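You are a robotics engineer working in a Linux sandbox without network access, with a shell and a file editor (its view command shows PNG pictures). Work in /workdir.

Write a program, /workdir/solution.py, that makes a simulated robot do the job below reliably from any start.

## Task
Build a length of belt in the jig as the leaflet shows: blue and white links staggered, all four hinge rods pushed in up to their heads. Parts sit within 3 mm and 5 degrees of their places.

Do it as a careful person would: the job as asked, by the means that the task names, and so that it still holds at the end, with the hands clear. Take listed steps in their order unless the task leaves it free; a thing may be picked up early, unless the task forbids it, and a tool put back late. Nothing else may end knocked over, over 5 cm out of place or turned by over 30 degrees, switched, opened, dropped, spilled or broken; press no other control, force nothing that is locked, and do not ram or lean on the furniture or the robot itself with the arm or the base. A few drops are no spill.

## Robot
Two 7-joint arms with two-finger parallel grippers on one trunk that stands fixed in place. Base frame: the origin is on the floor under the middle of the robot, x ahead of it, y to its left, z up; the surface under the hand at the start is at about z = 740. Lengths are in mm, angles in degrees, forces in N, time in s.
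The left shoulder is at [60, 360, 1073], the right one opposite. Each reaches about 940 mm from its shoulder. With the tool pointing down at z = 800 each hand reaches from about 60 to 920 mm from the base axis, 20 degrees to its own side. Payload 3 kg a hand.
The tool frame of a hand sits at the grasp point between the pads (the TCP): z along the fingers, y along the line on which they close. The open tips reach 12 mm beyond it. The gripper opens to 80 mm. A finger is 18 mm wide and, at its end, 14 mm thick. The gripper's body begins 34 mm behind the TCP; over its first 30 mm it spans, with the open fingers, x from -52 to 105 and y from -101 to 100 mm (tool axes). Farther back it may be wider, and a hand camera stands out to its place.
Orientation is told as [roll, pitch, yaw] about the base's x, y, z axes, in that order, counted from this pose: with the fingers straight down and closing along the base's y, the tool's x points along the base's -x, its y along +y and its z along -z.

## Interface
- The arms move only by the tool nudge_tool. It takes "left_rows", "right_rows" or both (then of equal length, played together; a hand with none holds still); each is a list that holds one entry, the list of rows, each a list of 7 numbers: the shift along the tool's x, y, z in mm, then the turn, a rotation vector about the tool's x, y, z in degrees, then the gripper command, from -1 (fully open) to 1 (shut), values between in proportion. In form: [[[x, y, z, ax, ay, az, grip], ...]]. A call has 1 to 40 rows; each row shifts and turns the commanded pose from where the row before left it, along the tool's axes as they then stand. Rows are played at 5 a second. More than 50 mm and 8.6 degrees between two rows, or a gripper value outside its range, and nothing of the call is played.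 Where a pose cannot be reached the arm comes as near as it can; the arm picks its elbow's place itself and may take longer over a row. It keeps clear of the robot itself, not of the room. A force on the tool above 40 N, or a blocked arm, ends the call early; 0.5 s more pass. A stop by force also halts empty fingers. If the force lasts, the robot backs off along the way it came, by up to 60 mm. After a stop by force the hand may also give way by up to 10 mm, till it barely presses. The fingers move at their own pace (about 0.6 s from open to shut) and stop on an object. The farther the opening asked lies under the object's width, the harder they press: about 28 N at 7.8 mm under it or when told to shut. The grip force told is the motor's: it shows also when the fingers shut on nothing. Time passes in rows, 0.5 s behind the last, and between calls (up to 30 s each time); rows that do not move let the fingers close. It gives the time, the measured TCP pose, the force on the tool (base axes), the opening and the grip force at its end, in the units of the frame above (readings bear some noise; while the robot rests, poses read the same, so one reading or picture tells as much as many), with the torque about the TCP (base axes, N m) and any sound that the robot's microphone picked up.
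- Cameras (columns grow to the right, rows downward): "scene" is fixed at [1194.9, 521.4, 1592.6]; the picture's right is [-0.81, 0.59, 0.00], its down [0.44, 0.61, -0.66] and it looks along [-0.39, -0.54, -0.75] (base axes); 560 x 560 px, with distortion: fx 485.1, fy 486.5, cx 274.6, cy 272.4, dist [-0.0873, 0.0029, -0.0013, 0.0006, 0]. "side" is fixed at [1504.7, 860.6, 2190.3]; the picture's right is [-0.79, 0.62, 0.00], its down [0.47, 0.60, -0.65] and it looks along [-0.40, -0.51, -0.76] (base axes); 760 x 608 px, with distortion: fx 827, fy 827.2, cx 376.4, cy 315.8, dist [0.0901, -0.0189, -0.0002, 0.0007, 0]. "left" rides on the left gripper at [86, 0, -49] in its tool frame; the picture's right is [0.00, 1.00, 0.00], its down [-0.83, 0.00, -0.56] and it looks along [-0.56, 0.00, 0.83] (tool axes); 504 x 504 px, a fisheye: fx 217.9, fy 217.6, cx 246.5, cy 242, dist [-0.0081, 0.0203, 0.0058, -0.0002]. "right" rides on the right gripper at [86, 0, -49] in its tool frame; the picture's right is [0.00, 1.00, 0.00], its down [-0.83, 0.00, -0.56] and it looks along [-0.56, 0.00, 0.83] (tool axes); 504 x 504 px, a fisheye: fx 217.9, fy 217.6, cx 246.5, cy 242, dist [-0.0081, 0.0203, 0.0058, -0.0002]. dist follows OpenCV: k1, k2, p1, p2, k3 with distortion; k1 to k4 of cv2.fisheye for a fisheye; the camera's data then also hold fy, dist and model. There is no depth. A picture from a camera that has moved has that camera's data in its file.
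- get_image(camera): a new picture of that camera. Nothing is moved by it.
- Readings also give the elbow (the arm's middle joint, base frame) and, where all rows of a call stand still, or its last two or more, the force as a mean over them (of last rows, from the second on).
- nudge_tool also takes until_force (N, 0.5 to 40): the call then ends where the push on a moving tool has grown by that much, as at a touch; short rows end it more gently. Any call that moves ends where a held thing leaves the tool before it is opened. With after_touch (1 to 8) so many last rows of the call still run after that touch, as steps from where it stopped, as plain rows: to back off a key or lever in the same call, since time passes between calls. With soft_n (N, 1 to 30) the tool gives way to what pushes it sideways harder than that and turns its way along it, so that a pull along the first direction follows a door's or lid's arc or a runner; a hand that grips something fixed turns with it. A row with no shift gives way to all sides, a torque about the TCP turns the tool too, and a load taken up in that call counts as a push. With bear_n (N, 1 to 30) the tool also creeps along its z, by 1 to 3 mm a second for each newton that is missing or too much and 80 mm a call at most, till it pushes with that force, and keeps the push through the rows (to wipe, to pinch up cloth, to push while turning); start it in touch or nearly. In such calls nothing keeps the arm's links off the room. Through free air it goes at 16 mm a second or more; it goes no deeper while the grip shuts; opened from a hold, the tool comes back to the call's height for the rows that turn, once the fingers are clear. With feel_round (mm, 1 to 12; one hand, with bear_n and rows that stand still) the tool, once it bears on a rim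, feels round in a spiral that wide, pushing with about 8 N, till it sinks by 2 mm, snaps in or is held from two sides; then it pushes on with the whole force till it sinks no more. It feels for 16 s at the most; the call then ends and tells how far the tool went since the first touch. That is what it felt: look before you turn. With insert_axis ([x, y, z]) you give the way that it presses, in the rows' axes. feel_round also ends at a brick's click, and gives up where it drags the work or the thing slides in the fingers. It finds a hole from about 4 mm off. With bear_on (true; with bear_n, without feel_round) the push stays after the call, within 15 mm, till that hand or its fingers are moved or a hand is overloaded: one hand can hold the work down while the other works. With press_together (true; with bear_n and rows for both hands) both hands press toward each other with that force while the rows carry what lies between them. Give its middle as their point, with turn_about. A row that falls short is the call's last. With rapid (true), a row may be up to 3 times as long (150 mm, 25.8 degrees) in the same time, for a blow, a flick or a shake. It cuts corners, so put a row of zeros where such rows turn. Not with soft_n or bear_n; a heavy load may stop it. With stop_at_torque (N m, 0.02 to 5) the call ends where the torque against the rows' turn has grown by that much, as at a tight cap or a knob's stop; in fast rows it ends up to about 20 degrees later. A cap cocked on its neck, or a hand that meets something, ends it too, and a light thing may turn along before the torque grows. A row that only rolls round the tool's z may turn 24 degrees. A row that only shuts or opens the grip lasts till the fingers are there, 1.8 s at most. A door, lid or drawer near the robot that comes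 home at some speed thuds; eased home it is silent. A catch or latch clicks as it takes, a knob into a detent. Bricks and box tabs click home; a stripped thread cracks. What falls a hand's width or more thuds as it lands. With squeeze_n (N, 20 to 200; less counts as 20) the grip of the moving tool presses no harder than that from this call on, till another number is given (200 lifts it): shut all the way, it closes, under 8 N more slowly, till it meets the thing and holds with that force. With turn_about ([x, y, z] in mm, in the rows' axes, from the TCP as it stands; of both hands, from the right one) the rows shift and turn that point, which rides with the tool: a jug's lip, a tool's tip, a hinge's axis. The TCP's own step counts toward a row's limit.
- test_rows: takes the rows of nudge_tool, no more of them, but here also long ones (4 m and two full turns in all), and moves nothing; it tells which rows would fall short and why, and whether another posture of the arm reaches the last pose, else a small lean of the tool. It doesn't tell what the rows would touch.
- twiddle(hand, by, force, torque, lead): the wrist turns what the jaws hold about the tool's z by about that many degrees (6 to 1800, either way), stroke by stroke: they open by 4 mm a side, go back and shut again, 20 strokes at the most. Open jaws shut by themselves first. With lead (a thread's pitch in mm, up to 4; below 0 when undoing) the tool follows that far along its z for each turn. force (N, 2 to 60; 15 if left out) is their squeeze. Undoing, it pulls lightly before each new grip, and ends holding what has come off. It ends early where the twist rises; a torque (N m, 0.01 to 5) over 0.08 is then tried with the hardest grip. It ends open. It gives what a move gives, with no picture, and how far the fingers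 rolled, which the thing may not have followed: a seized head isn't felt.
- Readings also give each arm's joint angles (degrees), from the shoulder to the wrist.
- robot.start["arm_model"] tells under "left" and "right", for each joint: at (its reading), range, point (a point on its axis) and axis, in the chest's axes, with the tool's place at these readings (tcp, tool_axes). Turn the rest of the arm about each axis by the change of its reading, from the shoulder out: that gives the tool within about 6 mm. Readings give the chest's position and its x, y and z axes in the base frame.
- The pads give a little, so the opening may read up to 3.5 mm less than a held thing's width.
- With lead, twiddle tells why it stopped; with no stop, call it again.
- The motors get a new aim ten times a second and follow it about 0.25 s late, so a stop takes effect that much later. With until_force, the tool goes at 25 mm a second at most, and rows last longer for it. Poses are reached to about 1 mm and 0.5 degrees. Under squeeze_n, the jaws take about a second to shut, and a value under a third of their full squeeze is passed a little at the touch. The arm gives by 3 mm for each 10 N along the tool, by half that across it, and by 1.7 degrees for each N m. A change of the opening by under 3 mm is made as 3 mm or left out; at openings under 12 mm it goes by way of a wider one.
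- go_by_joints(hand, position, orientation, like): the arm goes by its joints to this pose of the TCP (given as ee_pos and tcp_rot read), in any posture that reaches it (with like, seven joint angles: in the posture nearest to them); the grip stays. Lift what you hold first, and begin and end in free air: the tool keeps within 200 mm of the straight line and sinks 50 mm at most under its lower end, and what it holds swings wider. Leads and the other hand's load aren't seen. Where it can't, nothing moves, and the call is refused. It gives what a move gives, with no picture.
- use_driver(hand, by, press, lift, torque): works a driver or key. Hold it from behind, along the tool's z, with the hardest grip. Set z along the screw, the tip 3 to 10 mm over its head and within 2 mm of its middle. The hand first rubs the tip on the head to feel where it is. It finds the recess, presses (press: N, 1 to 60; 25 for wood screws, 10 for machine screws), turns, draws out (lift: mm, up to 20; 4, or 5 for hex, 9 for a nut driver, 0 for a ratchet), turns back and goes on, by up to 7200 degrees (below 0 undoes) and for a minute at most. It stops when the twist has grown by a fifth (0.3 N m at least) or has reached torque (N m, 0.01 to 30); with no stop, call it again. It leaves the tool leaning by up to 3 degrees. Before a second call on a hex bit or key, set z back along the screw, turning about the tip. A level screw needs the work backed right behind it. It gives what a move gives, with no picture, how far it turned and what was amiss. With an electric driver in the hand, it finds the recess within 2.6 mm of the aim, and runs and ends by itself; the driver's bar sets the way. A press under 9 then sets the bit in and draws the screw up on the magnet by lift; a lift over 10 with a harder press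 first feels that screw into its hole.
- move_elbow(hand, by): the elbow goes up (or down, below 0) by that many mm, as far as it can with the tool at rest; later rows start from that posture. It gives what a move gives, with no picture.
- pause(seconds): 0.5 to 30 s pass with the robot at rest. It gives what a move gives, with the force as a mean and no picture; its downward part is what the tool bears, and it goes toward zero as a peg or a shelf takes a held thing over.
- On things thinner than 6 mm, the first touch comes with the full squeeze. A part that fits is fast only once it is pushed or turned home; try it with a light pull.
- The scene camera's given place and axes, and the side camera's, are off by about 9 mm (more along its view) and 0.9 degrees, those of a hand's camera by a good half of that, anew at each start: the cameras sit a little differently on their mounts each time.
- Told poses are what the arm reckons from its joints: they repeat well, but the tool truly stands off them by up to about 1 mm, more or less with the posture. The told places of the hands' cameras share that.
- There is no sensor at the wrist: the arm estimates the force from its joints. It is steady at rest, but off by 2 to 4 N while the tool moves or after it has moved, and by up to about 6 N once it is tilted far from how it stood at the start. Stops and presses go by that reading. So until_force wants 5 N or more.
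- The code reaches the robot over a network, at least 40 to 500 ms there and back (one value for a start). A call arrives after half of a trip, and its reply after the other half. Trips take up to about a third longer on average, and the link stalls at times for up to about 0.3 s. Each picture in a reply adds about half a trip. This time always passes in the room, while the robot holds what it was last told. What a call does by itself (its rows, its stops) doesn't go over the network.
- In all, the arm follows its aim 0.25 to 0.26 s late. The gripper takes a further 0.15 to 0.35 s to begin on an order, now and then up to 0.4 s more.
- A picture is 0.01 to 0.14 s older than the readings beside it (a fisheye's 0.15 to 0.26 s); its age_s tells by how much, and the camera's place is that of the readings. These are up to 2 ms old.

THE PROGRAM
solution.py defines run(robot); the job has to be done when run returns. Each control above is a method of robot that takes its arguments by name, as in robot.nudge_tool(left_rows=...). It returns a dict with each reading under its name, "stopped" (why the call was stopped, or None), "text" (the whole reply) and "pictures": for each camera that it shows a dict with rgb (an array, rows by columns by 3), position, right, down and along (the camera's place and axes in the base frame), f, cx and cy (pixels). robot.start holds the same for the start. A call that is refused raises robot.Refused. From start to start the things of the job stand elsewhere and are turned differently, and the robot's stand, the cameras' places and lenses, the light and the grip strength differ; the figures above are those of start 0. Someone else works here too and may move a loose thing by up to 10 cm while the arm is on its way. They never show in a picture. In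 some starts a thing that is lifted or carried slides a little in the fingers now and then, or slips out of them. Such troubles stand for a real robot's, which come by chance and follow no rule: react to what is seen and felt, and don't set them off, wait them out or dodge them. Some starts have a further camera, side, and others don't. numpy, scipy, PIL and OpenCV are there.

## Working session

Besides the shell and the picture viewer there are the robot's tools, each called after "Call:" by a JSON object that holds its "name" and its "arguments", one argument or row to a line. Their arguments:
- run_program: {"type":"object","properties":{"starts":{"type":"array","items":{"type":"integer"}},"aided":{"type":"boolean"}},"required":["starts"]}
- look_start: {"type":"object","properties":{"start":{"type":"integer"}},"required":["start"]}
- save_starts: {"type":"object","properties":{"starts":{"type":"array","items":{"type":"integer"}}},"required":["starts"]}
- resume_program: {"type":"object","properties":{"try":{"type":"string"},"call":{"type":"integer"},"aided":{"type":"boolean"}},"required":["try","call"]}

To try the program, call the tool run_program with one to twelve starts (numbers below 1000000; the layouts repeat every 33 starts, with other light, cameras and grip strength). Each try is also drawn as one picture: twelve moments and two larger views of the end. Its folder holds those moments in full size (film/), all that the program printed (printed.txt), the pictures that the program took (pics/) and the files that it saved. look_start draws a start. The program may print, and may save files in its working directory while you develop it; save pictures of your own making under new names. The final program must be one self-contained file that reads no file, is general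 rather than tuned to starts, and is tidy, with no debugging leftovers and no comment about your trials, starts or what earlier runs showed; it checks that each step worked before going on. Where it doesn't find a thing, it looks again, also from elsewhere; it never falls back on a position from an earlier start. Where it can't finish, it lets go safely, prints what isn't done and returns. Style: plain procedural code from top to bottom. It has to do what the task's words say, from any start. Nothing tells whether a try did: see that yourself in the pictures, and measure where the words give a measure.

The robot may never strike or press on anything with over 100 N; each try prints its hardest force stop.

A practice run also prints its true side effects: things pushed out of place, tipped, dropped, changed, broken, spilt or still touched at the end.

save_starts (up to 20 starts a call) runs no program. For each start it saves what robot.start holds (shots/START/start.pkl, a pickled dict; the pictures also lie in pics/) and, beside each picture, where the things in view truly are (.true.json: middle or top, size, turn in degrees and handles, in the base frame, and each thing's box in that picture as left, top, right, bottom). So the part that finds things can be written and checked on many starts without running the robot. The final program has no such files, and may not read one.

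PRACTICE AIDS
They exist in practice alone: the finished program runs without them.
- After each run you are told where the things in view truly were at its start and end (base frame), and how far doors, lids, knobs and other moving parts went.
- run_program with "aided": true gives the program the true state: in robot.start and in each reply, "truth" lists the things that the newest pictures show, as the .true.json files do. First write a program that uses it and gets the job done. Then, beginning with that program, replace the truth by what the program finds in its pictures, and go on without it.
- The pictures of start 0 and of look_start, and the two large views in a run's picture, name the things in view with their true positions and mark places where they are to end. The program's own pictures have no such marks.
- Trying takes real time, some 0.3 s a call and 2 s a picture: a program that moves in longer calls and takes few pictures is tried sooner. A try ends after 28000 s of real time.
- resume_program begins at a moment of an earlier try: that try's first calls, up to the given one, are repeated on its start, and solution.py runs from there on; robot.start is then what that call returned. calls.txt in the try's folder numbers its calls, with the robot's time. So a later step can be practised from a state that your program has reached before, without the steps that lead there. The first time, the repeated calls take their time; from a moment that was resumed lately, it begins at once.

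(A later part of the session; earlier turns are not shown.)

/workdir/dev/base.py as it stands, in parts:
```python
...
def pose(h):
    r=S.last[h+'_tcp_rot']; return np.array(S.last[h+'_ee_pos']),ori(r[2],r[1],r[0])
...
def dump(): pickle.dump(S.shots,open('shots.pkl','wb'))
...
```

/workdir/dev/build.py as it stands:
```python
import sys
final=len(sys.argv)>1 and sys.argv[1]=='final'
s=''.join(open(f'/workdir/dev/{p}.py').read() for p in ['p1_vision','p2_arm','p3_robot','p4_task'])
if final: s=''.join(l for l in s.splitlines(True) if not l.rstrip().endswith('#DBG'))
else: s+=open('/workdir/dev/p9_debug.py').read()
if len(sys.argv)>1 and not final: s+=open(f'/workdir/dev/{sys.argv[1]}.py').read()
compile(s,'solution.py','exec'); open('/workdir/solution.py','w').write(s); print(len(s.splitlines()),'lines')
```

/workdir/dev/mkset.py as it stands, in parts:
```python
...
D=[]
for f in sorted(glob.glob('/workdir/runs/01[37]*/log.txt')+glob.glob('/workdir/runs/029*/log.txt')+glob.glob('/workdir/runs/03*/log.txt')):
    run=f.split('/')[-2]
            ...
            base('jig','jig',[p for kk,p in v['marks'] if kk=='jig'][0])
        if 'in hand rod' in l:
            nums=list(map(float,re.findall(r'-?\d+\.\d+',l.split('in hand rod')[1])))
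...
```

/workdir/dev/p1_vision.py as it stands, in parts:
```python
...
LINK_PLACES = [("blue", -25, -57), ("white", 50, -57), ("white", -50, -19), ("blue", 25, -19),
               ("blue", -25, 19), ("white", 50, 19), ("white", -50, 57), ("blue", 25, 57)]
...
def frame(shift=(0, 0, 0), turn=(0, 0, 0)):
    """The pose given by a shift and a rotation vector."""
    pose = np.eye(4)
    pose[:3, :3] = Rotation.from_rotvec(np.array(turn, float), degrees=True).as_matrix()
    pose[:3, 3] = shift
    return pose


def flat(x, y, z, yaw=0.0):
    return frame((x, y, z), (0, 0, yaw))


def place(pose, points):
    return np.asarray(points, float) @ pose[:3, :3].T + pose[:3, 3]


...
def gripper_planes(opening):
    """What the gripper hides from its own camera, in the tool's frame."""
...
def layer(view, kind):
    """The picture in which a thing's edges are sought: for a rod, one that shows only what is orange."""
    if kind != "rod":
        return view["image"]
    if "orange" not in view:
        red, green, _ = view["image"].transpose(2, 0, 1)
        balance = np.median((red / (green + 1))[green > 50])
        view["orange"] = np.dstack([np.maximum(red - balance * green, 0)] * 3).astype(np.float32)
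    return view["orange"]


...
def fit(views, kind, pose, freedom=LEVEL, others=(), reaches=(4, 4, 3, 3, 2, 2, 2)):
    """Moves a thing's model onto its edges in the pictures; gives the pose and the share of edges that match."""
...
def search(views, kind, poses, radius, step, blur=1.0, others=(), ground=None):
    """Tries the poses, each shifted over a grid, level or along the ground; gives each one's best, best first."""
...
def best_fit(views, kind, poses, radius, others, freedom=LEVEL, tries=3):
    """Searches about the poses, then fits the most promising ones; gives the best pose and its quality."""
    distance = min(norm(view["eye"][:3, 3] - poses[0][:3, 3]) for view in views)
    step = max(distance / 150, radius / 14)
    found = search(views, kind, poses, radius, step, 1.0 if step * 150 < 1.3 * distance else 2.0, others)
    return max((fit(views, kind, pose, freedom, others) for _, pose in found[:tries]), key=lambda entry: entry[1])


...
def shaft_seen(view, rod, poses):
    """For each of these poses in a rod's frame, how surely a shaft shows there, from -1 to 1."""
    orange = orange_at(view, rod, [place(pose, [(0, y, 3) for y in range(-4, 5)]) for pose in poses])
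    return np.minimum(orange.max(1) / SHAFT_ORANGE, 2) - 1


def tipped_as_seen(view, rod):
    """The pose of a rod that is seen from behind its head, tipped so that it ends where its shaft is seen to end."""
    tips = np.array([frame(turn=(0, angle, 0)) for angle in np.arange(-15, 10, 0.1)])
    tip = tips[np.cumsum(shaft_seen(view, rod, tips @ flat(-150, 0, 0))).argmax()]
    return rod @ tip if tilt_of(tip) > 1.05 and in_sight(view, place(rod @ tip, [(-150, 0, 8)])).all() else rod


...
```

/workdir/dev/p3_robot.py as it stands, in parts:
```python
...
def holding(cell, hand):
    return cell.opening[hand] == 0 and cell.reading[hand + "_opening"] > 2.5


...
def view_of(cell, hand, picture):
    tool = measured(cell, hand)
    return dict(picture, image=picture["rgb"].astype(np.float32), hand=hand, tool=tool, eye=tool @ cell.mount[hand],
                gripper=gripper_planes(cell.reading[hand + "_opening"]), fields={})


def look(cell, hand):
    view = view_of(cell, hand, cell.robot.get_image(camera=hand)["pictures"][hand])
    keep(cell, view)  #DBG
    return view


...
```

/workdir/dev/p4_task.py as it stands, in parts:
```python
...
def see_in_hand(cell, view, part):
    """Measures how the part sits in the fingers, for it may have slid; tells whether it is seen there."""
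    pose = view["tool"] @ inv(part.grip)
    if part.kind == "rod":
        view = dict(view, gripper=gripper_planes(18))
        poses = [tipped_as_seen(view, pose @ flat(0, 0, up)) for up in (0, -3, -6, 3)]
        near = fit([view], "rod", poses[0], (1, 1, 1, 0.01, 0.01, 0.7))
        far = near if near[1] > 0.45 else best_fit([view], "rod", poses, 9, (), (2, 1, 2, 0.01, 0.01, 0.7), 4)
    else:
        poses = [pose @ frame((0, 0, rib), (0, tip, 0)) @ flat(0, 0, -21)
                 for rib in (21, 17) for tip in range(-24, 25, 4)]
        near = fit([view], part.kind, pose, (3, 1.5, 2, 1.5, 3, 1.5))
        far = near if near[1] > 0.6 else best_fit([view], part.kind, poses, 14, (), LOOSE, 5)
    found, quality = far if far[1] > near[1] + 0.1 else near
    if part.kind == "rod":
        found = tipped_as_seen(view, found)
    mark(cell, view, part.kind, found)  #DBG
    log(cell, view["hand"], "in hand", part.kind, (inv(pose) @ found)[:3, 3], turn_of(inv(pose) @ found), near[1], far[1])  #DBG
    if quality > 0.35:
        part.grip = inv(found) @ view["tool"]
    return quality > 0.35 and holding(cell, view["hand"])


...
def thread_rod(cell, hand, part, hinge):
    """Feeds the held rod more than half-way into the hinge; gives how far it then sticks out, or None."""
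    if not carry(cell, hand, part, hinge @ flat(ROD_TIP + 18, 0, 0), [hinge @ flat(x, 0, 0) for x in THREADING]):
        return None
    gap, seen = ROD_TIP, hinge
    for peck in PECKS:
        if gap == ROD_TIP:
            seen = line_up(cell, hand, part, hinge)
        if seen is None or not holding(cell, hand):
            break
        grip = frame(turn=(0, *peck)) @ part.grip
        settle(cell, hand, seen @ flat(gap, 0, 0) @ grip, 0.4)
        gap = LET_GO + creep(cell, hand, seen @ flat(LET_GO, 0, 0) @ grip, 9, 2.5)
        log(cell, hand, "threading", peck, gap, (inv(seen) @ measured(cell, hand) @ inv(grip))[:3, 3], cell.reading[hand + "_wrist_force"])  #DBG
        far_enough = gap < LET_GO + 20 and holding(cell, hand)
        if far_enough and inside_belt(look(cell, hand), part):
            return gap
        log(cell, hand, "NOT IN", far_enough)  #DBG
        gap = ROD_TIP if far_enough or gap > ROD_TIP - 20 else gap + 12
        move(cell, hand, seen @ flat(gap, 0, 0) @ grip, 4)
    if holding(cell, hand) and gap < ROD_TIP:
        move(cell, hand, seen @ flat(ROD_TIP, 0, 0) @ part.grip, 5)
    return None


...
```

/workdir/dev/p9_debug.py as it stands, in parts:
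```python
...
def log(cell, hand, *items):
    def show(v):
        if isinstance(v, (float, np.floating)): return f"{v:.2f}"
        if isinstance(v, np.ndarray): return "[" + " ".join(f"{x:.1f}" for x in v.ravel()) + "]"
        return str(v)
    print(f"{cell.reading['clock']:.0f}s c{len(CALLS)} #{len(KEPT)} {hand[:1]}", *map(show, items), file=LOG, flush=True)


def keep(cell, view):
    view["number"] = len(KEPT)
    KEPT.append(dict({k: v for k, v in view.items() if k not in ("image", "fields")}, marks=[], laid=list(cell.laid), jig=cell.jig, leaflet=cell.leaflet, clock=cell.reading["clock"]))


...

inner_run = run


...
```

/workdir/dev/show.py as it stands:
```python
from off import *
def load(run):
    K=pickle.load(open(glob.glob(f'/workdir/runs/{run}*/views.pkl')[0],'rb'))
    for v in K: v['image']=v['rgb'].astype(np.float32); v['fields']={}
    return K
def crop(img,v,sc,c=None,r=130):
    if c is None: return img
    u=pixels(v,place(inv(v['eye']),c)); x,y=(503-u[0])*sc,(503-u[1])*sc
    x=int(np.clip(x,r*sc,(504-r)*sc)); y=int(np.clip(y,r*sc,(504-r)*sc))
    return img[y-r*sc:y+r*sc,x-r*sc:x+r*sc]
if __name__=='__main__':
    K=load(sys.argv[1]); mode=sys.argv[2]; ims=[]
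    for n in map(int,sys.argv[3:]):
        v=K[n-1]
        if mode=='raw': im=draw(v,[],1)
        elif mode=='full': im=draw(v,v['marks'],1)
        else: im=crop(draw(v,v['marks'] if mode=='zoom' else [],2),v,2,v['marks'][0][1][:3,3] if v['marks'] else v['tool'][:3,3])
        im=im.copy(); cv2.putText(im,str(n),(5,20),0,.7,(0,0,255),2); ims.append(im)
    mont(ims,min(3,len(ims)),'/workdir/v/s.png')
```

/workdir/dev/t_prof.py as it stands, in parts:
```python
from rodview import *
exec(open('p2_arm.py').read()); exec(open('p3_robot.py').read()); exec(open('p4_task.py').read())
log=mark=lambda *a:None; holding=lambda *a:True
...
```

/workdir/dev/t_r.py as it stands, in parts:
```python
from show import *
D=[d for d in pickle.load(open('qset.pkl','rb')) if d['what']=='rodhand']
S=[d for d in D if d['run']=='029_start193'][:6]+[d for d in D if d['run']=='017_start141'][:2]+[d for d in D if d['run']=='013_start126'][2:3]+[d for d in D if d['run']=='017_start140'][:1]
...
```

View /workdir/v/s.png

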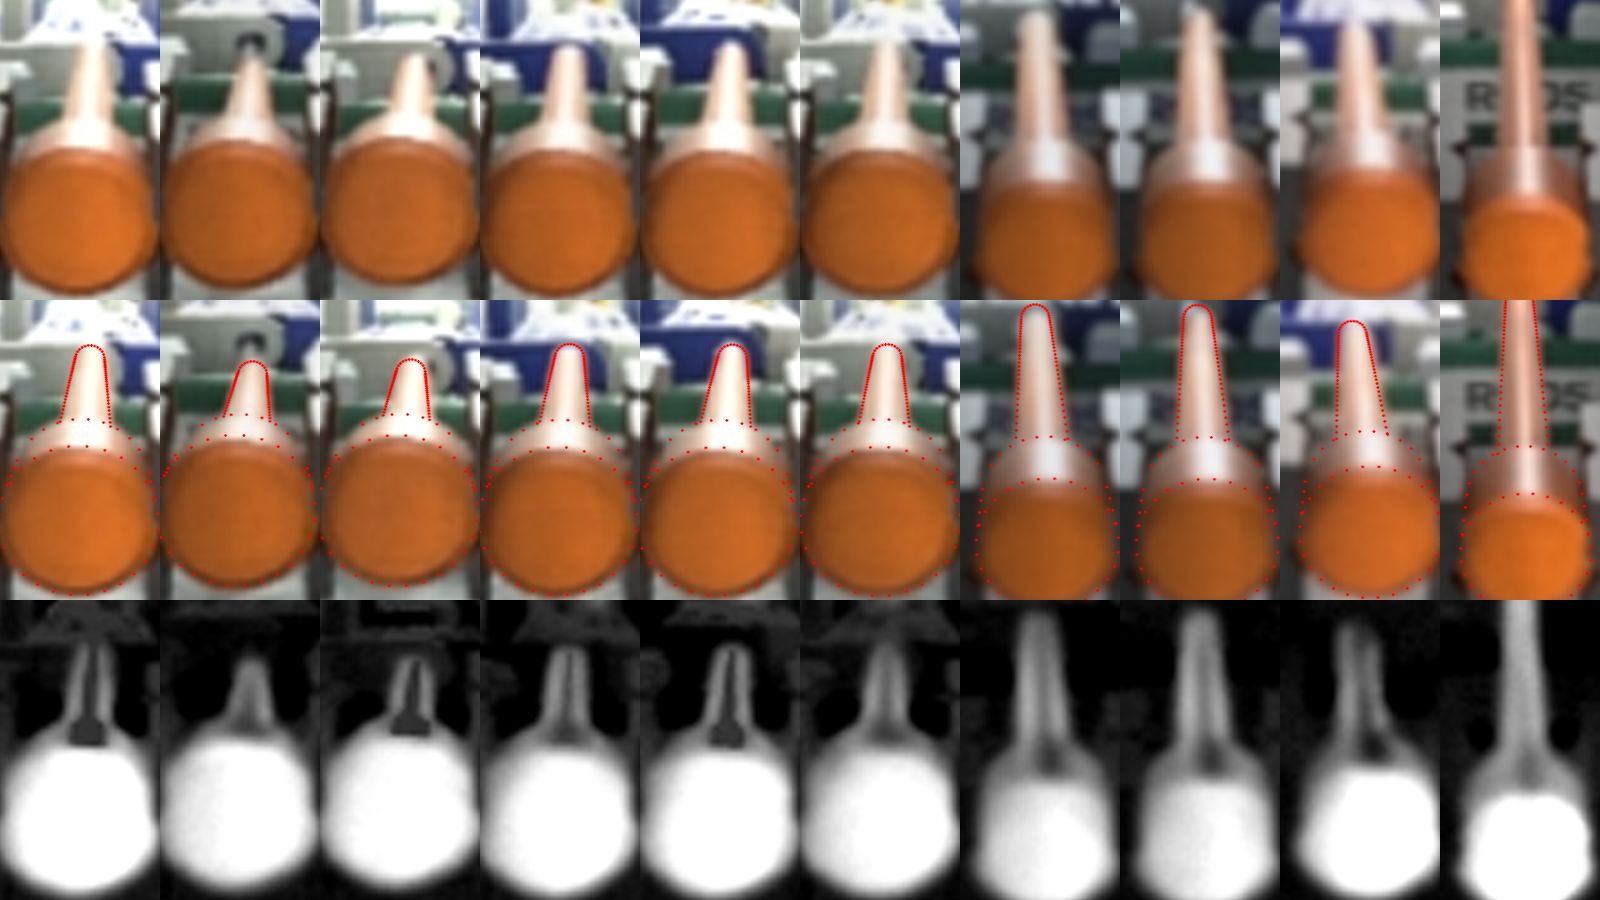

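```bash
cd /workdir/dev; cat > mkset2.py <<'E'
from show import *
import re
D=[]
for f in sorted(glob.glob('/workdir/runs/01[37]*/log.txt')+glob.glob('/workdir/runs/029*/log.txt')+glob.glob('/workdir/runs/03*/log.txt')):
    run=f.split('/')[-2]
    K=pickle.load(open(f.replace('log.txt','views.pkl'),'rb')); L=open(f).read().split('\n'); grip=None
    def strip(v): return {k:x for k,x in v.items() if k not in('marks','orange')}
    for i,l in enumerate(L):
        m=re.search(r'#(\d+)',l)
        if not m: continue
        n=int(m.group(1)); v=K[n-1] if n else None
        if 'in hand rod' in l: grip=inv([p for k,p in v['marks'] if k=='rod'][0])@v['tool']
        if 'threading' in l and run[:3]!='013' and float(l.split(')')[1].split()[0])<80 and 'NOT IN' not in L[i+1]:
            D.append(dict(run=run,n=n+1,what='inside',view=strip(K[n]),pose=K[n]['tool']@inv(grip)))
        if 'ROD GAP' in l and float(l.split()[-1])>.45 and n%2:
            others=[('jig',v['jig'])]+[(LINK_PLACES[k][0],v['jig']@flat(*LINK_PLACES[k][1:],0)) for k in v['laid']]
            D.append(dict(run=run,n=n,what='gap',view=strip(v),pose=[p for k,p in v['marks'] if k=='rod'][0],others=others))
        if 'close rod' in l and float(l.split(' aslant')[0].split()[-1])>.5:
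            D.append(dict(run=run,n=n,what='closerod',view=strip(v),pose=[p for k,p in v['marks'] if k=='rod'][0],others=[]))
D+=[d for d in pickle.load(open('qset.pkl','rb')) if d['what']=='rodhand' and d['q']>.35]
pickle.dump(D,open('rset.pkl','wb'))
import collections; print(collections.Counter(d['what'] for d in D))
E
python3 mkset2.py
cat > t_r2.py <<'E'
import sys,pickle,numpy as np
from numpy.linalg import inv,norm
ns={}; exec(open(sys.argv[1]).read(),ns); M=type('M',(),{k:staticmethod(v) if callable(v) else v for k,v in ns.items()})
D=pickle.load(open('/workdir/dev/rset.pkl','rb')); G18=M.gripper_planes(18)
for what in sys.argv[2].split(','):
    S=[d for d in D if d['what']==what]
    for gain in ((1,1,1),(1.2,1.2,1.2),(1.14,1.2,1.25)):
        Q=[];E=[]
        for d in S:
            v=dict(d['view'],image=np.clip(d['view']['rgb']*np.float32(gain),0,255),fields={})
            if what=='inside':
                Q.append(-M.shaft_seen(v,d['pose'],[M.flat(x,0,0) for x in range(-150,-110,4)]).mean()); E.append((0,0)); continue
            if what=='rodhand':
                v['gripper']=G18; pose=d['prior']
                poses=[M.tipped_as_seen(v,pose@M.flat(0,0,up)) for up in (0,-3,-6,3)]
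                near=M.fit([v],'rod',poses[0],(1,1,1,.01,.01,.7))
                far=near if near[1]>.45 else M.best_fit([v],'rod',poses,9,(),(2,1,2,.01,.01,.7),4)
                p,q=far if far[1]>near[1]+.1 else near; p=M.tipped_as_seen(v,p)
                e=M.place(inv(d['pose'])@p,(-156,0,0)); E.append(abs(e[1:])); Q.append(q)
                above=M.shaft_seen(v,d['pose'],[M.flat(x,0,0) for x in range(-150,-110,4)]).mean(); d['above']=above
            else:
                p,q=M.fit([v],'rod',d['pose'],(5,1,1,.01,.5,.5) if what=='gap' else M.ROLLING,d['others']); e=inv(d['pose'])@p; E.append((abs(e[0,3]),norm(e[1:3,3]))); Q.append(q)
        Q,E=np.array(Q),np.array(E)
        print(what,gain,'n',len(Q),'q 0/2/5/50',np.percentile(Q,[0,2,5,50]).round(2),'e0',np.percentile(E[:,0],[50,95,100]).round(1),'e1',np.percentile(E[:,1],[50,95,100]).round(1),'n>2:',(E.max(1)>2).sum(),
              *(['free shaft',np.percentile([d['above'] for d in S],[0,2,5,50]).round(2)] if what=='rodhand' else []),sorted({S[i]['run'][-3:] for i in np.argsort(Q)[:4]}),flush=True)
E
python3 - <<'E'
s=open('/workdir/dev/p1_vision.py').read()
old='np.maximum(red - balance * green, 0)'
open('/tmp/va.py','w').write(s.replace(old,'np.maximum(np.minimum(red, 255 * balance) - balance * green, 0)'))
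open('/tmp/vb.py','w').write(s.replace(old,'np.clip(red - balance * green, 0, 3 * (255 - green))'))
open('/tmp/vc.py','w').write(s.replace(old,'np.clip(red - balance * green, 0, 2 * (255 - _))'))
E
W=inside,rodhand,gap,closerod
(python3 t_r2.py bak9/p1_vision.py $W > /tmp/o1; python3 t_r2.py /tmp/va.py $W > /tmp/o2; python3 t_r2.py /tmp/vc.py $W > /tmp/o5) & (python3 t_r2.py p1_vision.py $W > /tmp/o3; python3 t_r2.py /tmp/vb.py $W > /tmp/o4); wait; for k in 1:old 3:bloom 2:min 4:3green 5:2blue; do echo ${k#*:}; cat /tmp/o${k%:*}; done
```

```text
Counter({'rodhand': 199, 'closerod': 91, 'gap': 80, 'inside': 52})
old
inside (1, 1, 1) n 52 q 0/2/5/50 [0.17 0.23 0.32 0.63] e0 [0. 0. 0.] e1 [0. 0. 0.] n>2: 0 ['133', '141', '193']
inside (1.2, 1.2, 1.2) n 52 q 0/2/5/50 [-0.27 -0.26 -0.05  0.6 ] e0 [0. 0. 0.] e1 [0. 0. 0.] n>2: 0 ['133', '141']
inside (1.14, 1.2, 1.25) n 52 q 0/2/5/50 [-0.76 -0.75 -0.46  0.26] e0 [0. 0. 0.] e1 [0. 0. 0.] n>2: 0 ['133', '141']
rodhand (1, 1, 1) n 199 q 0/2/5/50 [0.26 0.32 0.4  0.69] e0 [0.  0.4 1.8] e1 [ 0.  12.4 49.5] n>2: 13 free shaft [-0.9  -0.12  0.13  0.78] ['104', '106']
rodhand (1.2, 1.2, 1.2) n 199 q 0/2/5/50 [0.29 0.37 0.44 0.69] e0 [0.1 1.1 2.5] e1 [ 0.2 15.7 70.6] n>2: 22 free shaft [-0.89 -0.07  0.07  0.85] ['104', '106']
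rodhand (1.14, 1.2, 1.25) n 199 q 0/2/5/50 [0.2  0.23 0.3  0.68] e0 [0.1 1.2 4.5] e1 [ 0.2 37.9 76. ] n>2: 52 free shaft [-0.89 -0.03  0.15  0.84] ['193']
gap (1, 1, 1) n 80 q 0/2/5/50 [0.59 0.63 0.67 0.77] e0 [0.2 0.6 0.8] e1 [0.2 0.5 0.7] n>2: 0 ['119', '126', '141', '147']
gap (1.2, 1.2, 1.2) n 80 q 0/2/5/50 [0.6  0.65 0.68 0.8 ] e0 [0.3 0.6 0.7] e1 [0.2 0.6 0.7] n>2: 0 ['119', '126', '141', '147']
gap (1.14, 1.2, 1.25) n 80 q 0/2/5/50 [0.62 0.66 0.71 0.8 ] e0 [0.2 0.6 0.8] e1 [0.2 0.6 0.7] n>2: 0 ['119', '126', '141']
closerod (1, 1, 1) n 91 q 0/2/5/50 [0.65 0.7  0.72 0.87] e0 [0.1 0.1 0.2] e1 [0.1 0.1 0.4] n>2: 0 ['126', '141']
closerod (1.2, 1.2, 1.2) n 91 q 0/2/5/50 [0.59 0.64 0.67 0.87] e0 [0.1 0.5 0.6] e1 [0.1 0.4 0.5] n>2: 0 ['126', 't99']
closerod (1.14, 1.2, 1.25) n 91 q 0/2/5/50 [0.65 0.69 0.72 0.88] e0 [0.1 0.4 0.6] e1 [0.1 0.4 0.4] n>2: 0 ['126', '141', 't99']
bloom
inside (1, 1, 1) n 52 q 0/2/5/50 [0.17 0.23 0.32 0.63] e0 [0. 0. 0.] e1 [0. 0. 0.] n>2: 0 ['133', '141', '193']
inside (1.2, 1.2, 1.2) n 52 q 0/2/5/50 [-0.27 -0.26 -0.05  0.6 ] e0 [0. 0. 0.] e1 [0. 0. 0.] n>2: 0 ['133', '141']
inside (1.14, 1.2, 1.25) n 52 q 0/2/5/50 [-0.76 -0.75 -0.46  0.26] e0 [0. 0. 0.] e1 [0. 0. 0.] n>2: 0 ['133', '141']
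rodhand (1, 1, 1) n 199 q 0/2/5/50 [0.28 0.33 0.39 0.69] e0 [0.  0.5 1.8] e1 [ 0.  12.4 49.5] n>2: 13 free shaft [-0.9  -0.12  0.13  0.78] ['104', '106']
rodhand (1.2, 1.2, 1.2) n 199 q 0/2/5/50 [0.29 0.36 0.45 0.69] e0 [0.1 1.1 1.8] e1 [ 0.2 15.7 52.4] n>2: 20 free shaft [-0.89 -0.07  0.07  0.85] ['104', '106']
rodhand (1.14, 1.2, 1.25) n 199 q 0/2/5/50 [0.25 0.29 0.35 0.69] e0 [0.1 1.1 4.1] e1 [ 0.2 39.1 76. ] n>2: 52 free shaft [-0.89 -0.03  0.15  0.84] ['104', '193']
gap (1, 1, 1) n 80 q 0/2/5/50 [0.59 0.63 0.67 0.77] e0 [0.2 0.6 0.8] e1 [0.2 0.5 0.7] n>2: 0 ['119', '126', '141', '147']
gap (1.2, 1.2, 1.2) n 80 q 0/2/5/50 [0.6  0.63 0.68 0.8 ] e0 [0.3 0.6 0.7] e1 [0.2 0.6 0.7] n>2: 0 ['119', '126', '141', '147']
gap (1.14, 1.2, 1.25) n 80 q 0/2/5/50 [0.62 0.66 0.71 0.8 ] e0 [0.2 0.6 0.8] e1 [0.2 0.6 0.7] n>2: 0 ['119', '126', '141']
closerod (1, 1, 1) n 91 q 0/2/5/50 [0.65 0.7  0.72 0.87] e0 [0.1 0.1 0.2] e1 [0.1 0.1 0.4] n>2: 0 ['126', '141']
closerod (1.2, 1.2, 1.2) n 91 q 0/2/5/50 [0.59 0.64 0.68 0.86] e0 [0.1 0.5 0.7] e1 [0.1 0.4 0.5] n>2: 0 ['126', 't99']
closerod (1.14, 1.2, 1.25) n 91 q 0/2/5/50 [0.65 0.69 0.7  0.89] e0 [0.1 0.4 0.5] e1 [0.1 0.4 0.4] n>2: 0 ['104', '141', 't99']
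min
inside (1, 1, 1) n 52 q 0/2/5/50 [0.4  0.43 0.45 0.67] e0 [0. 0. 0.] e1 [0. 0. 0.] n>2: 0 ['141', '193']
inside (1.2, 1.2, 1.2) n 52 q 0/2/5/50 [0.43 0.47 0.54 0.73] e0 [0. 0. 0.] e1 [0. 0. 0.] n>2: 0 ['133', '141', '193']
inside (1.14, 1.2, 1.25) n 52 q 0/2/5/50 [0.46 0.5  0.57 0.74] e0 [0. 0. 0.] e1 [0. 0. 0.] n>2: 0 ['133', '141', '193']
rodhand (1, 1, 1) n 199 q 0/2/5/50 [0.24 0.33 0.43 0.7 ] e0 [0.  0.6 3. ] e1 [ 0.1 13.  51.8] n>2: 14 free shaft [-0.9  -0.12  0.08  0.76] ['104', '106']
rodhand (1.2, 1.2, 1.2) n 199 q 0/2/5/50 [0.32 0.36 0.43 0.66] e0 [0.1 1.6 3.1] e1 [ 0.2 24.  49.8] n>2: 20 free shaft [-0.89 -0.21 -0.04  0.8 ] ['104', '106']
rodhand (1.14, 1.2, 1.25) n 199 q 0/2/5/50 [0.32 0.38 0.43 0.66] e0 [0.1 1.6 3.1] e1 [ 0.2 24.2 49.7] n>2: 25 free shaft [-0.89 -0.25 -0.09  0.76] ['104', '106']
gap (1, 1, 1) n 80 q 0/2/5/50 [0.59 0.65 0.67 0.78] e0 [0.2 0.6 0.8] e1 [0.2 0.5 0.7] n>2: 0 ['119', '126', '141', '147']
gap (1.2, 1.2, 1.2) n 80 q 0/2/5/50 [0.6  0.61 0.66 0.81] e0 [0.3 0.6 0.7] e1 [0.3 0.6 0.7] n>2: 0 ['126', '141', '144', '147']
gap (1.14, 1.2, 1.25) n 80 q 0/2/5/50 [0.57 0.6  0.66 0.8 ] e0 [0.3 0.6 0.8] e1 [0.3 0.6 0.7] n>2: 0 ['126', '141', '144', '147']
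closerod (1, 1, 1) n 91 q 0/2/5/50 [0.64 0.7  0.72 0.88] e0 [0.1 0.2 0.5] e1 [0.1 0.3 0.4] n>2: 0 ['126', '141']
closerod (1.2, 1.2, 1.2) n 91 q 0/2/5/50 [0.6  0.6  0.64 0.84] e0 [0.2 0.5 0.7] e1 [0.2 0.4 0.6] n>2: 0 ['104', '126', '138', 't99']
closerod (1.14, 1.2, 1.25) n 91 q 0/2/5/50 [0.56 0.61 0.63 0.84] e0 [0.2 0.6 0.7] e1 [0.2 0.4 0.6] n>2: 0 ['104', '126', '138', 't99']
3green
inside (1, 1, 1) n 52 q 0/2/5/50 [0.4  0.41 0.42 0.66] e0 [0. 0. 0.] e1 [0. 0. 0.] n>2: 0 ['141', '193']
inside (1.2, 1.2, 1.2) n 52 q 0/2/5/50 [0.43 0.46 0.47 0.72] e0 [0. 0. 0.] e1 [0. 0. 0.] n>2: 0 ['133', '141', '193']
inside (1.14, 1.2, 1.25) n 52 q 0/2/5/50 [0.46 0.48 0.49 0.73] e0 [0. 0. 0.] e1 [0. 0. 0.] n>2: 0 ['133', '141', '193']
rodhand (1, 1, 1) n 199 q 0/2/5/50 [0.25 0.32 0.41 0.69] e0 [0.  0.4 1.7] e1 [ 0.  12.4 49.5] n>2: 13 free shaft [-0.9  -0.12  0.13  0.78] ['104', '106']
rodhand (1.2, 1.2, 1.2) n 199 q 0/2/5/50 [0.26 0.38 0.43 0.69] e0 [0.1 1.5 2. ] e1 [ 0.2 15.2 51.8] n>2: 18 free shaft [-0.89 -0.08  0.06  0.85] ['106', '193']
rodhand (1.14, 1.2, 1.25) n 199 q 0/2/5/50 [0.35 0.4  0.43 0.69] e0 [0.1 1.4 2.1] e1 [ 0.1 15.2 51.7] n>2: 17 free shaft [-0.89 -0.13  0.04  0.84] ['104', '106', '193']
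gap (1, 1, 1) n 80 q 0/2/5/50 [0.59 0.63 0.67 0.77] e0 [0.2 0.6 0.8] e1 [0.2 0.5 0.7] n>2: 0 ['119', '126', '141', '147']
gap (1.2, 1.2, 1.2) n 80 q 0/2/5/50 [0.6  0.63 0.67 0.8 ] e0 [0.3 0.6 0.8] e1 [0.2 0.6 0.7] n>2: 0 ['119', '126', '141', '147']
gap (1.14, 1.2, 1.25) n 80 q 0/2/5/50 [0.6  0.65 0.69 0.8 ] e0 [0.2 0.6 0.8] e1 [0.2 0.6 0.7] n>2: 0 ['119', '126', '147']
closerod (1, 1, 1) n 91 q 0/2/5/50 [0.65 0.7  0.72 0.87] e0 [0.1 0.1 0.2] e1 [0.1 0.1 0.4] n>2: 0 ['126', '141']
closerod (1.2, 1.2, 1.2) n 91 q 0/2/5/50 [0.59 0.64 0.67 0.86] e0 [0.1 0.5 0.7] e1 [0.1 0.4 0.5] n>2: 0 ['126', 't99']
closerod (1.14, 1.2, 1.25) n 91 q 0/2/5/50 [0.67 0.69 0.7  0.89] e0 [0.1 0.4 0.5] e1 [0.1 0.3 0.4] n>2: 0 ['141', 't99']
2blue
inside (1, 1, 1) n 52 q 0/2/5/50 [0.4  0.43 0.44 0.67] e0 [0. 0. 0.] e1 [0. 0. 0.] n>2: 0 ['141', '193']
inside (1.2, 1.2, 1.2) n 52 q 0/2/5/50 [0.43 0.47 0.56 0.74] e0 [0. 0. 0.] e1 [0. 0. 0.] n>2: 0 ['133', '141', '193']
inside (1.14, 1.2, 1.25) n 52 q 0/2/5/50 [0.46 0.56 0.64 0.78] e0 [0. 0. 0.] e1 [0. 0. 0.] n>2: 0 ['133', '141', '193']
rodhand (1, 1, 1) n 199 q 0/2/5/50 [0.24 0.32 0.39 0.69] e0 [0.  0.5 1.8] e1 [ 0.  12.5 49.5] n>2: 13 free shaft [-0.9  -0.12  0.12  0.78] ['104', '106']
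rodhand (1.2, 1.2, 1.2) n 199 q 0/2/5/50 [0.32 0.37 0.43 0.68] e0 [0.1 1.6 2.3] e1 [ 0.2 12.1 51.8] n>2: 15 free shaft [-0.89 -0.19  0.06  0.84] ['104', '193']
rodhand (1.14, 1.2, 1.25) n 199 q 0/2/5/50 [0.3  0.34 0.42 0.68] e0 [0.1 1.3 3. ] e1 [ 0.1 11.3 51.6] n>2: 19 free shaft [-0.89 -0.34  0.02  0.82] ['104', '106', '193']
gap (1, 1, 1) n 80 q 0/2/5/50 [0.59 0.63 0.67 0.77] e0 [0.2 0.6 0.8] e1 [0.2 0.5 0.7] n>2: 0 ['119', '126', '141', '147']
gap (1.2, 1.2, 1.2) n 80 q 0/2/5/50 [0.6  0.61 0.68 0.8 ] e0 [0.3 0.6 0.7] e1 [0.2 0.6 0.7] n>2: 0 ['119', '126', '141', '147']
gap (1.14, 1.2, 1.25) n 80 q 0/2/5/50 [0.6  0.68 0.69 0.8 ] e0 [0.2 0.6 0.8] e1 [0.2 0.6 0.7] n>2: 0 ['119', '126', '141', '147']
closerod (1, 1, 1) n 91 q 0/2/5/50 [0.65 0.7  0.72 0.87] e0 [0.1 0.1 0.2] e1 [0.1 0.1 0.4] n>2: 0 ['126', '141']
closerod (1.2, 1.2, 1.2) n 91 q 0/2/5/50 [0.59 0.64 0.68 0.86] e0 [0.1 0.5 0.7] e1 [0.1 0.4 0.5] n>2: 0 ['126', 't99']
closerod (1.14, 1.2, 1.25) n 91 q 0/2/5/50 [0.65 0.69 0.71 0.88] e0 [0.1 0.4 0.5] e1 [0.1 0.4 0.4] n>2: 0 ['104', '141', 't99']
```

```bash
cd /workdir/dev; python3 - <<'E'
s=open('p1_vision.py').read()
old='''        view["orange"] = np.dstack([np.maximum(red - balance * green, 0)] * 3).astype(np.float32)
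'''
new='''        orange = np.clip(red - balance * green, 0, 3 * (255 - green))      # over-exposed white has no colour
        view["orange"] = np.dstack([orange] * 3).astype(np.float32)
'''
assert old in s; open('p1_vision.py','w').write(s.replace(old,new))
s=open('t_r2.py').read()
s=s.replace("        Q,E=np.array(Q),np.array(E)\n","        Q,E=np.array(Q),np.array(E)\n        if len(sys.argv)>3: print([(S[i]['run'][-3:],S[i]['n'],E[i].round(1).tolist(),round(Q[i],2).item()) for i in range(len(S)) if E[i].max()>2 or Q[i]<.42])\n")
open('t_r2.py','w').write(s)
E
python3 t_r2.py p1_vision.py rodhand v; grep "in hand rod" ../runs/013_start104/log.txt ../runs/013_start106/log.txt | cut -c1-140
```

```text
[('102', 62, [0.6, 3.7], 0.88), ('104', 49, [0.0, 35.3], 0.62), ('104', 50, [1.7, 40.0], 0.26), ('104', 51, [1.4, 39.6], 0.31), ('104', 72, [0.2, 12.1], 0.38), ('104', 73, [1.4, 49.5], 0.33), ('104', 74, [1.3, 37.0], 0.25), ('104', 95, [0.4, 10.8], 0.32), ('104', 96, [0.2, 15.9], 0.37), ('104', 97, [1.2, 15.3], 0.41), ('106', 67, [0.4, 32.3], 0.5), ('106', 68, [0.5, 33.7], 0.28), ('106', 69, [0.7, 33.1], 0.34), ('193', 54, [0.0, 0.0], 0.42), ('193', 56, [1.0, 0.0], 0.41), ('193', 69, [0.2, 0.2], 0.4)]
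rodhand (1, 1, 1) n 199 q 0/2/5/50 [0.25 0.32 0.41 0.69] e0 [0.  0.4 1.7] e1 [ 0.  12.4 49.5] n>2: 13 free shaft [-0.9  -0.12  0.13  0.78] ['104', '106']
[('102', 62, [0.6, 3.7], 0.89), ('104', 49, [0.3, 35.3], 0.56), ('104', 50, [1.4, 37.6], 0.44), ('104', 51, [2.0, 37.8], 0.38), ('104', 72, [0.2, 11.1], 0.51), ('104', 73, [0.8, 51.8], 0.43), ('104', 74, [1.8, 35.0], 0.48), ('104', 95, [0.9, 11.8], 0.49), ('104', 96, [1.4, 15.2], 0.41), ('104', 97, [1.2, 15.4], 0.38), ('106', 67, [0.4, 32.4], 0.51), ('106', 68, [1.4, 33.7], 0.37), ('106', 69, [1.1, 33.0], 0.26), ('119', 90, [2.0, 0.3], 0.51), ('126', 55, [0.3, 2.0], 0.54), ('149', 65, [0.1, 3.7], 0.62), ('193', 54, [0.6, 23.3], 0.61), ('193', 68, [1.4, 0.2], 0.4), ('193', 69, [0.1, 0.2], 0.37), ('193', 71, [2.0, 0.0], 0.41), ('193', 76, [1.6, 0.2], 0.36)]
rodhand (1.2, 1.2, 1.2) n 199 q 0/2/5/50 [0.26 0.38 0.43 0.69] e0 [0.1 1.5 2. ] e1 [ 0.2 15.2 51.8] n>2: 18 free shaft [-0.89 -0.08  0.06  0.85] ['106', '193']
[('102', 62, [0.6, 3.7], 0.88), ('104', 49, [0.2, 35.3], 0.62), ('104', 50, [1.4, 37.6], 0.47), ('104', 51, [1.9, 37.8], 0.37), ('104', 72, [0.2, 11.0], 0.49), ('104', 73, [0.8, 51.7], 0.42), ('104', 74, [1.5, 35.6], 0.42), ('104', 95, [0.9, 11.8], 0.47), ('104', 96, [1.4, 15.2], 0.41), ('104', 97, [1.2, 15.4], 0.43), ('106', 67, [0.4, 32.4], 0.51), ('106', 68, [1.4, 33.7], 0.35), ('106', 69, [1.1, 32.6], 0.42), ('119', 90, [2.1, 0.3], 0.45), ('138', 45, [0.1, 3.0], 0.6), ('149', 65, [0.1, 3.6], 0.6), ('193', 54, [0.6, 23.3], 0.6), ('193', 68, [1.4, 0.2], 0.38), ('193', 69, [0.1, 0.2], 0.38), ('193', 76, [1.6, 0.2], 0.4)]
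rodhand (1.14, 1.2, 1.25) n 199 q 0/2/5/50 [0.35 0.4  0.43 0.69] e0 [0.1 1.4 2.1] e1 [ 0.1 15.2 51.7] n>2: 17 free shaft [-0.89 -0.13  0.04  0.84] ['104', '106', '193']
../runs/013_start104/log.txt:503s c348 #48 r in hand rod [0.3 -0.2 0.7] [0.0 -0.6 -0.0] 0.63 0.64
../runs/013_start104/log.txt:507s c352 #49 r in hand rod [-4.6 0.1 -2.8] [-0.0 -12.4 0.0] 0.61 0.71
../runs/013_start104/log.txt:511s c356 #50 r in hand rod [1.0 -0.3 -0.0] [0.0 -1.0 -0.0] 0.71 0.86
../runs/013_start104/log.txt:518s c363 #51 r in hand rod [-0.4 -0.1 -0.1] [-0.0 -0.0 0.0] 0.71 0.64
../runs/013_start104/log.txt:715s c498 #72 r in hand rod [-1.6 -0.1 -0.3] [0.0 -0.4 -0.1] 0.58 0.63
../runs/013_start104/log.txt:721s c504 #73 r in hand rod [-3.3 -0.1 -2.6] [-0.0 -12.3 0.0] 0.60 0.75
../runs/013_start104/log.txt:725s c508 #74 r in hand rod [-1.2 -0.1 -0.0] [0.0 0.0 -0.0] 0.82 0.82
../runs/013_start104/log.txt:927s c645 #95 r in hand rod [0.1 -0.1 0.1] [-0.0 0.2 0.3] 0.59 0.66
../runs/013_start104/log.txt:930s c648 #96 r in hand rod [1.1 -0.1 0.2] [0.0 -0.5 0.1] 0.63 0.64
../runs/013_start104/log.txt:932s c650 #97 r in hand rod [-0.7 0.1 -0.1] [-0.0 0.1 -0.1] 0.61 0.68
../runs/013_start104/log.txt:981s c677 #100 r in hand rod [1.6 -0.1 -0.4] [-0.0 -0.1 0.3] 0.68 0.67
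../runs/013_start104/log.txt:985s c681 #101 r in hand rod [-0.6 0.0 -0.2] [0.0 0.1 -0.0] 0.65 0.66
../runs/013_start106/log.txt:643s c409 #53 l in hand rod [0.3 -0.0 0.6] [0.0 -0.3 -0.1] 0.69 0.71
../runs/013_start106/log.txt:649s c414 #54 l in hand rod [0.1 0.1 0.0] [-0.0 -0.0 -0.0] 0.71 0.70
../runs/013_start106/log.txt:699s c439 #57 l in hand rod [0.3 -0.1 -0.2] [0.0 -0.0 -0.1] 0.70 0.72
../runs/013_start106/log.txt:702s c442 #58 l in hand rod [-0.2 -0.1 -0.1] [-0.0 0.2 0.0] 0.69 0.69
../runs/013_start106/log.txt:752s c468 #61 l in hand rod [0.8 -0.1 0.1] [0.0 -0.3 -0.1] 0.66 0.68
../runs/013_start106/log.txt:756s c471 #62 l in hand rod [-0.1 -0.0 -0.0] [0.0 0.1 -0.0] 0.71 0.71
../runs/013_start106/log.txt:816s c506 #65 l in hand rod [0.5 0.0 -0.2] [-0.0 -4.2 -0.2] 0.61 0.63
../runs/013_start106/log.txt:823s c513 #66 l in hand rod [-0.5 -0.2 -1.0] [-0.0 -1.7 -0.1] 0.58 0.58
../runs/013_start106/log.txt:826s c515 #67 l in hand rod [-4.7 0.1 -2.8] [-0.0 -11.3 0.0] 0.52 0.64
../runs/013_start106/log.txt:834s c522 #68 l in hand rod [2.6 -0.0 -0.2] [0.0 -0.8 -0.0] 0.71 0.82
../runs/013_start106/log.txt:838s c526 #69 l in hand rod [-0.6 -0.1 -0.0] [-0.0 0.1 -0.0] 0.64 0.71
```

```bash
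cd /workdir/dev; cat > t_r3.py <<'E'
import sys,pickle,numpy as np
from numpy.linalg import inv,norm
ns={}; exec(open('p1_vision.py').read(),ns); M=type('M',(),{k:staticmethod(v) if callable(v) else v for k,v in ns.items()})
S=[d for d in pickle.load(open('/workdir/dev/rset.pkl','rb')) if d['what']=='rodhand' and d['run'][:3]!='013']; G18=M.gripper_planes(18)
gain=float(sys.argv[1])
for slide in (0,3,6):
    rng=np.random.default_rng(1); R=[]
    for d in S:
        v=dict(d['view'],image=np.clip(d['view']['rgb']*np.float32(gain),0,255),fields={},gripper=G18)
        a=rng.uniform(0,2*np.pi); pose=d['pose']@M.frame((slide*np.cos(a),0,slide*abs(np.sin(a))),(0,rng.uniform(-1,1)*slide/2,0))
        poses=[M.tipped_as_seen(v,pose@M.flat(0,0,up)) for up in (0,-3,-6,3)]
        near=M.fit([v],'rod',poses[0],(1,1,1,.01,.01,.7)); far=M.best_fit([v],'rod',poses,9,(),(2,1,2,.01,.01,.7),4)
        err=lambda p: norm(M.place(inv(d['pose'])@M.tipped_as_seen(v,p),(-156,0,0))[1:])
        R.append((near[1],far[1],err(near[0]),err(far[0])))
    R=np.array(R)
    for th in (.45,.35):
        usefar=(R[:,0]<=th)&(R[:,1]>R[:,0]+.1); e=np.where(usefar,R[:,3],R[:,2]); q=np.where(usefar,R[:,1],R[:,0])
        print('gain',gain,'slide',slide,'th',th,'n',len(e),'err 50/90/max',np.percentile(e,[50,90,100]).round(1),'>3:',(e>3).sum(),'>8:',(e>8).sum(),'q<.35:',(q<.35).sum(),e[q<.35].round(1),flush=True)
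E
python3 t_r3.py 1 > /tmp/a & python3 t_r3.py 1.2 > /tmp/b; wait; cat /tmp/a /tmp/b
```

```text
gain 1.0 slide 0 th 0.45 n 111 err 50/90/max [0.1 0.1 0.8] >3: 0 >8: 0 q<.35: 0 []
gain 1.0 slide 0 th 0.35 n 111 err 50/90/max [0.1 0.1 0.8] >3: 0 >8: 0 q<.35: 0 []
gain 1.0 slide 3 th 0.45 n 111 err 50/90/max [0.5 2.  3.3] >3: 1 >8: 0 q<.35: 2 [0.7 0.1]
gain 1.0 slide 3 th 0.35 n 111 err 50/90/max [0.5 1.9 3.3] >3: 1 >8: 0 q<.35: 2 [0.7 0.1]
gain 1.0 slide 6 th 0.45 n 111 err 50/90/max [0.6 1.5 4.4] >3: 1 >8: 0 q<.35: 1 [0.3]
gain 1.0 slide 6 th 0.35 n 111 err 50/90/max [0.6 1.5 4.4] >3: 1 >8: 0 q<.35: 1 [0.3]
gain 1.2 slide 0 th 0.45 n 111 err 50/90/max [ 0.2  0.8 23.3] >3: 1 >8: 1 q<.35: 0 []
gain 1.2 slide 0 th 0.35 n 111 err 50/90/max [ 0.2  0.8 23.3] >3: 1 >8: 1 q<.35: 0 []
gain 1.2 slide 3 th 0.45 n 111 err 50/90/max [ 1.   2.3 23.3] >3: 3 >8: 1 q<.35: 1 [0.1]
gain 1.2 slide 3 th 0.35 n 111 err 50/90/max [ 0.8  2.3 23.3] >3: 2 >8: 1 q<.35: 1 [0.1]
gain 1.2 slide 6 th 0.45 n 111 err 50/90/max [ 0.8  2.  23.6] >3: 6 >8: 1 q<.35: 1 [0.1]
gain 1.2 slide 6 th 0.35 n 111 err 50/90/max [ 0.8  2.1 23.6] >3: 6 >8: 1 q<.35: 1 [0.1]
```

```bash
cd /workdir/dev; python3 - <<'E'
s=open('p4_task.py').read()
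old='''    if quality > 0.35:
        part.grip = inv(found) @ view["tool"]
    return quality > 0.35 and holding(cell, view["hand"])
'''
new='''    if quality < (0.25 if part.kind == "rod" else 0.35):        # glare may hide much of a rod's shaft
        return False
    part.grip = inv(found) @ view["tool"]
    return holding(cell, view["hand"])
'''
assert old in s; open('p4_task.py','w').write(s.replace(old,new))
s=open('p3_robot.py').read()
old='''    view = view_of(cell, hand, cell.robot.get_image(camera=hand)["pictures"][hand])
    keep(cell, view)  #DBG
    return view
'''
new='''    return view_of(cell, hand, cell.robot.get_image(camera=hand)["pictures"][hand])
'''
assert old in s; open('p3_robot.py','w').write(s.replace(old,new))
s=open('p9_debug.py').read()
s=s.replace('''inner_run = run
''','''inner_run, inner_look = run, look


def look(cell, hand):
    view = inner_look(cell, hand)
    keep(cell, view)
    return view
''')
open('p9_debug.py','w').write(s)
E
python3 build.py final; diff bak8/solution_final.py ../solution.py; awk 'length>120' ../solution.py | wc -l; python3 build.py
```

```text
1651 lines
24a25
> BLOOM = 0.5                         # by how many pixels an over-exposed face spreads beyond its edge
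221c222,223
<         view["orange"] = np.dstack([np.maximum(red - balance * green, 0)] * 3).astype(np.float32)
---
>         orange = np.clip(red - balance * green, 0, 3 * (255 - green))      # over-exposed white has no colour
>         view["orange"] = np.dstack([orange] * 3).astype(np.float32)
268c270,271
<     Gives the offsets, their weights, and their gradients for a small move of the thing in its own frame.
---
>     Gives the offsets, their weights, which samples are over-exposed, and the offsets' gradients for a small move of
>     the thing in its own frame.
282a286,287
>     clipped = (sample(view["image"], across)[..., 1] > 250).astype(float)
>     offsets += BLOOM * (clipped[each, best + 4] - clipped[each, best])
286c291,292
<     return offsets, weights, np.hstack([own, np.radians(np.cross(SHAPES[kind]["points"][index], own))])
---
>     slope = np.hstack([own, np.radians(np.cross(SHAPES[kind]["points"][index], own))])
>     return offsets, weights, clipped[:, 2 * reach + 2], slope
304c310
<         offsets, weights, slope = map(np.concatenate, zip(*matches))
---
>         offsets, weights, clipped, slope = map(np.concatenate, zip(*matches))
309c315,316
<     return pose, float(np.mean((abs(offsets) < 0.6) * np.minimum(2 * weights, 1)))
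---
>     matched = (abs(offsets) < 0.6) * np.minimum(2 * weights, 1)
>     return pose, float(matched.sum() / np.maximum(matched, 1 - 0.6 * clipped).sum())
1069,1070c1076
<     view = view_of(cell, hand, cell.robot.get_image(camera=hand)["pictures"][hand])
<     return view
---
>     return view_of(cell, hand, cell.robot.get_image(camera=hand)["pictures"][hand])
1316,1318c1322,1325
<     if quality > 0.35:
<         part.grip = inv(found) @ view["tool"]
<     return quality > 0.35 and holding(cell, view["hand"])
---
>     if quality < (0.25 if part.kind == "rod" else 0.35):        # glare may hide much of a rod's shaft
>         return False
>     part.grip = inv(found) @ view["tool"]
>     return holding(cell, view["hand"])
0
1746 lines
```

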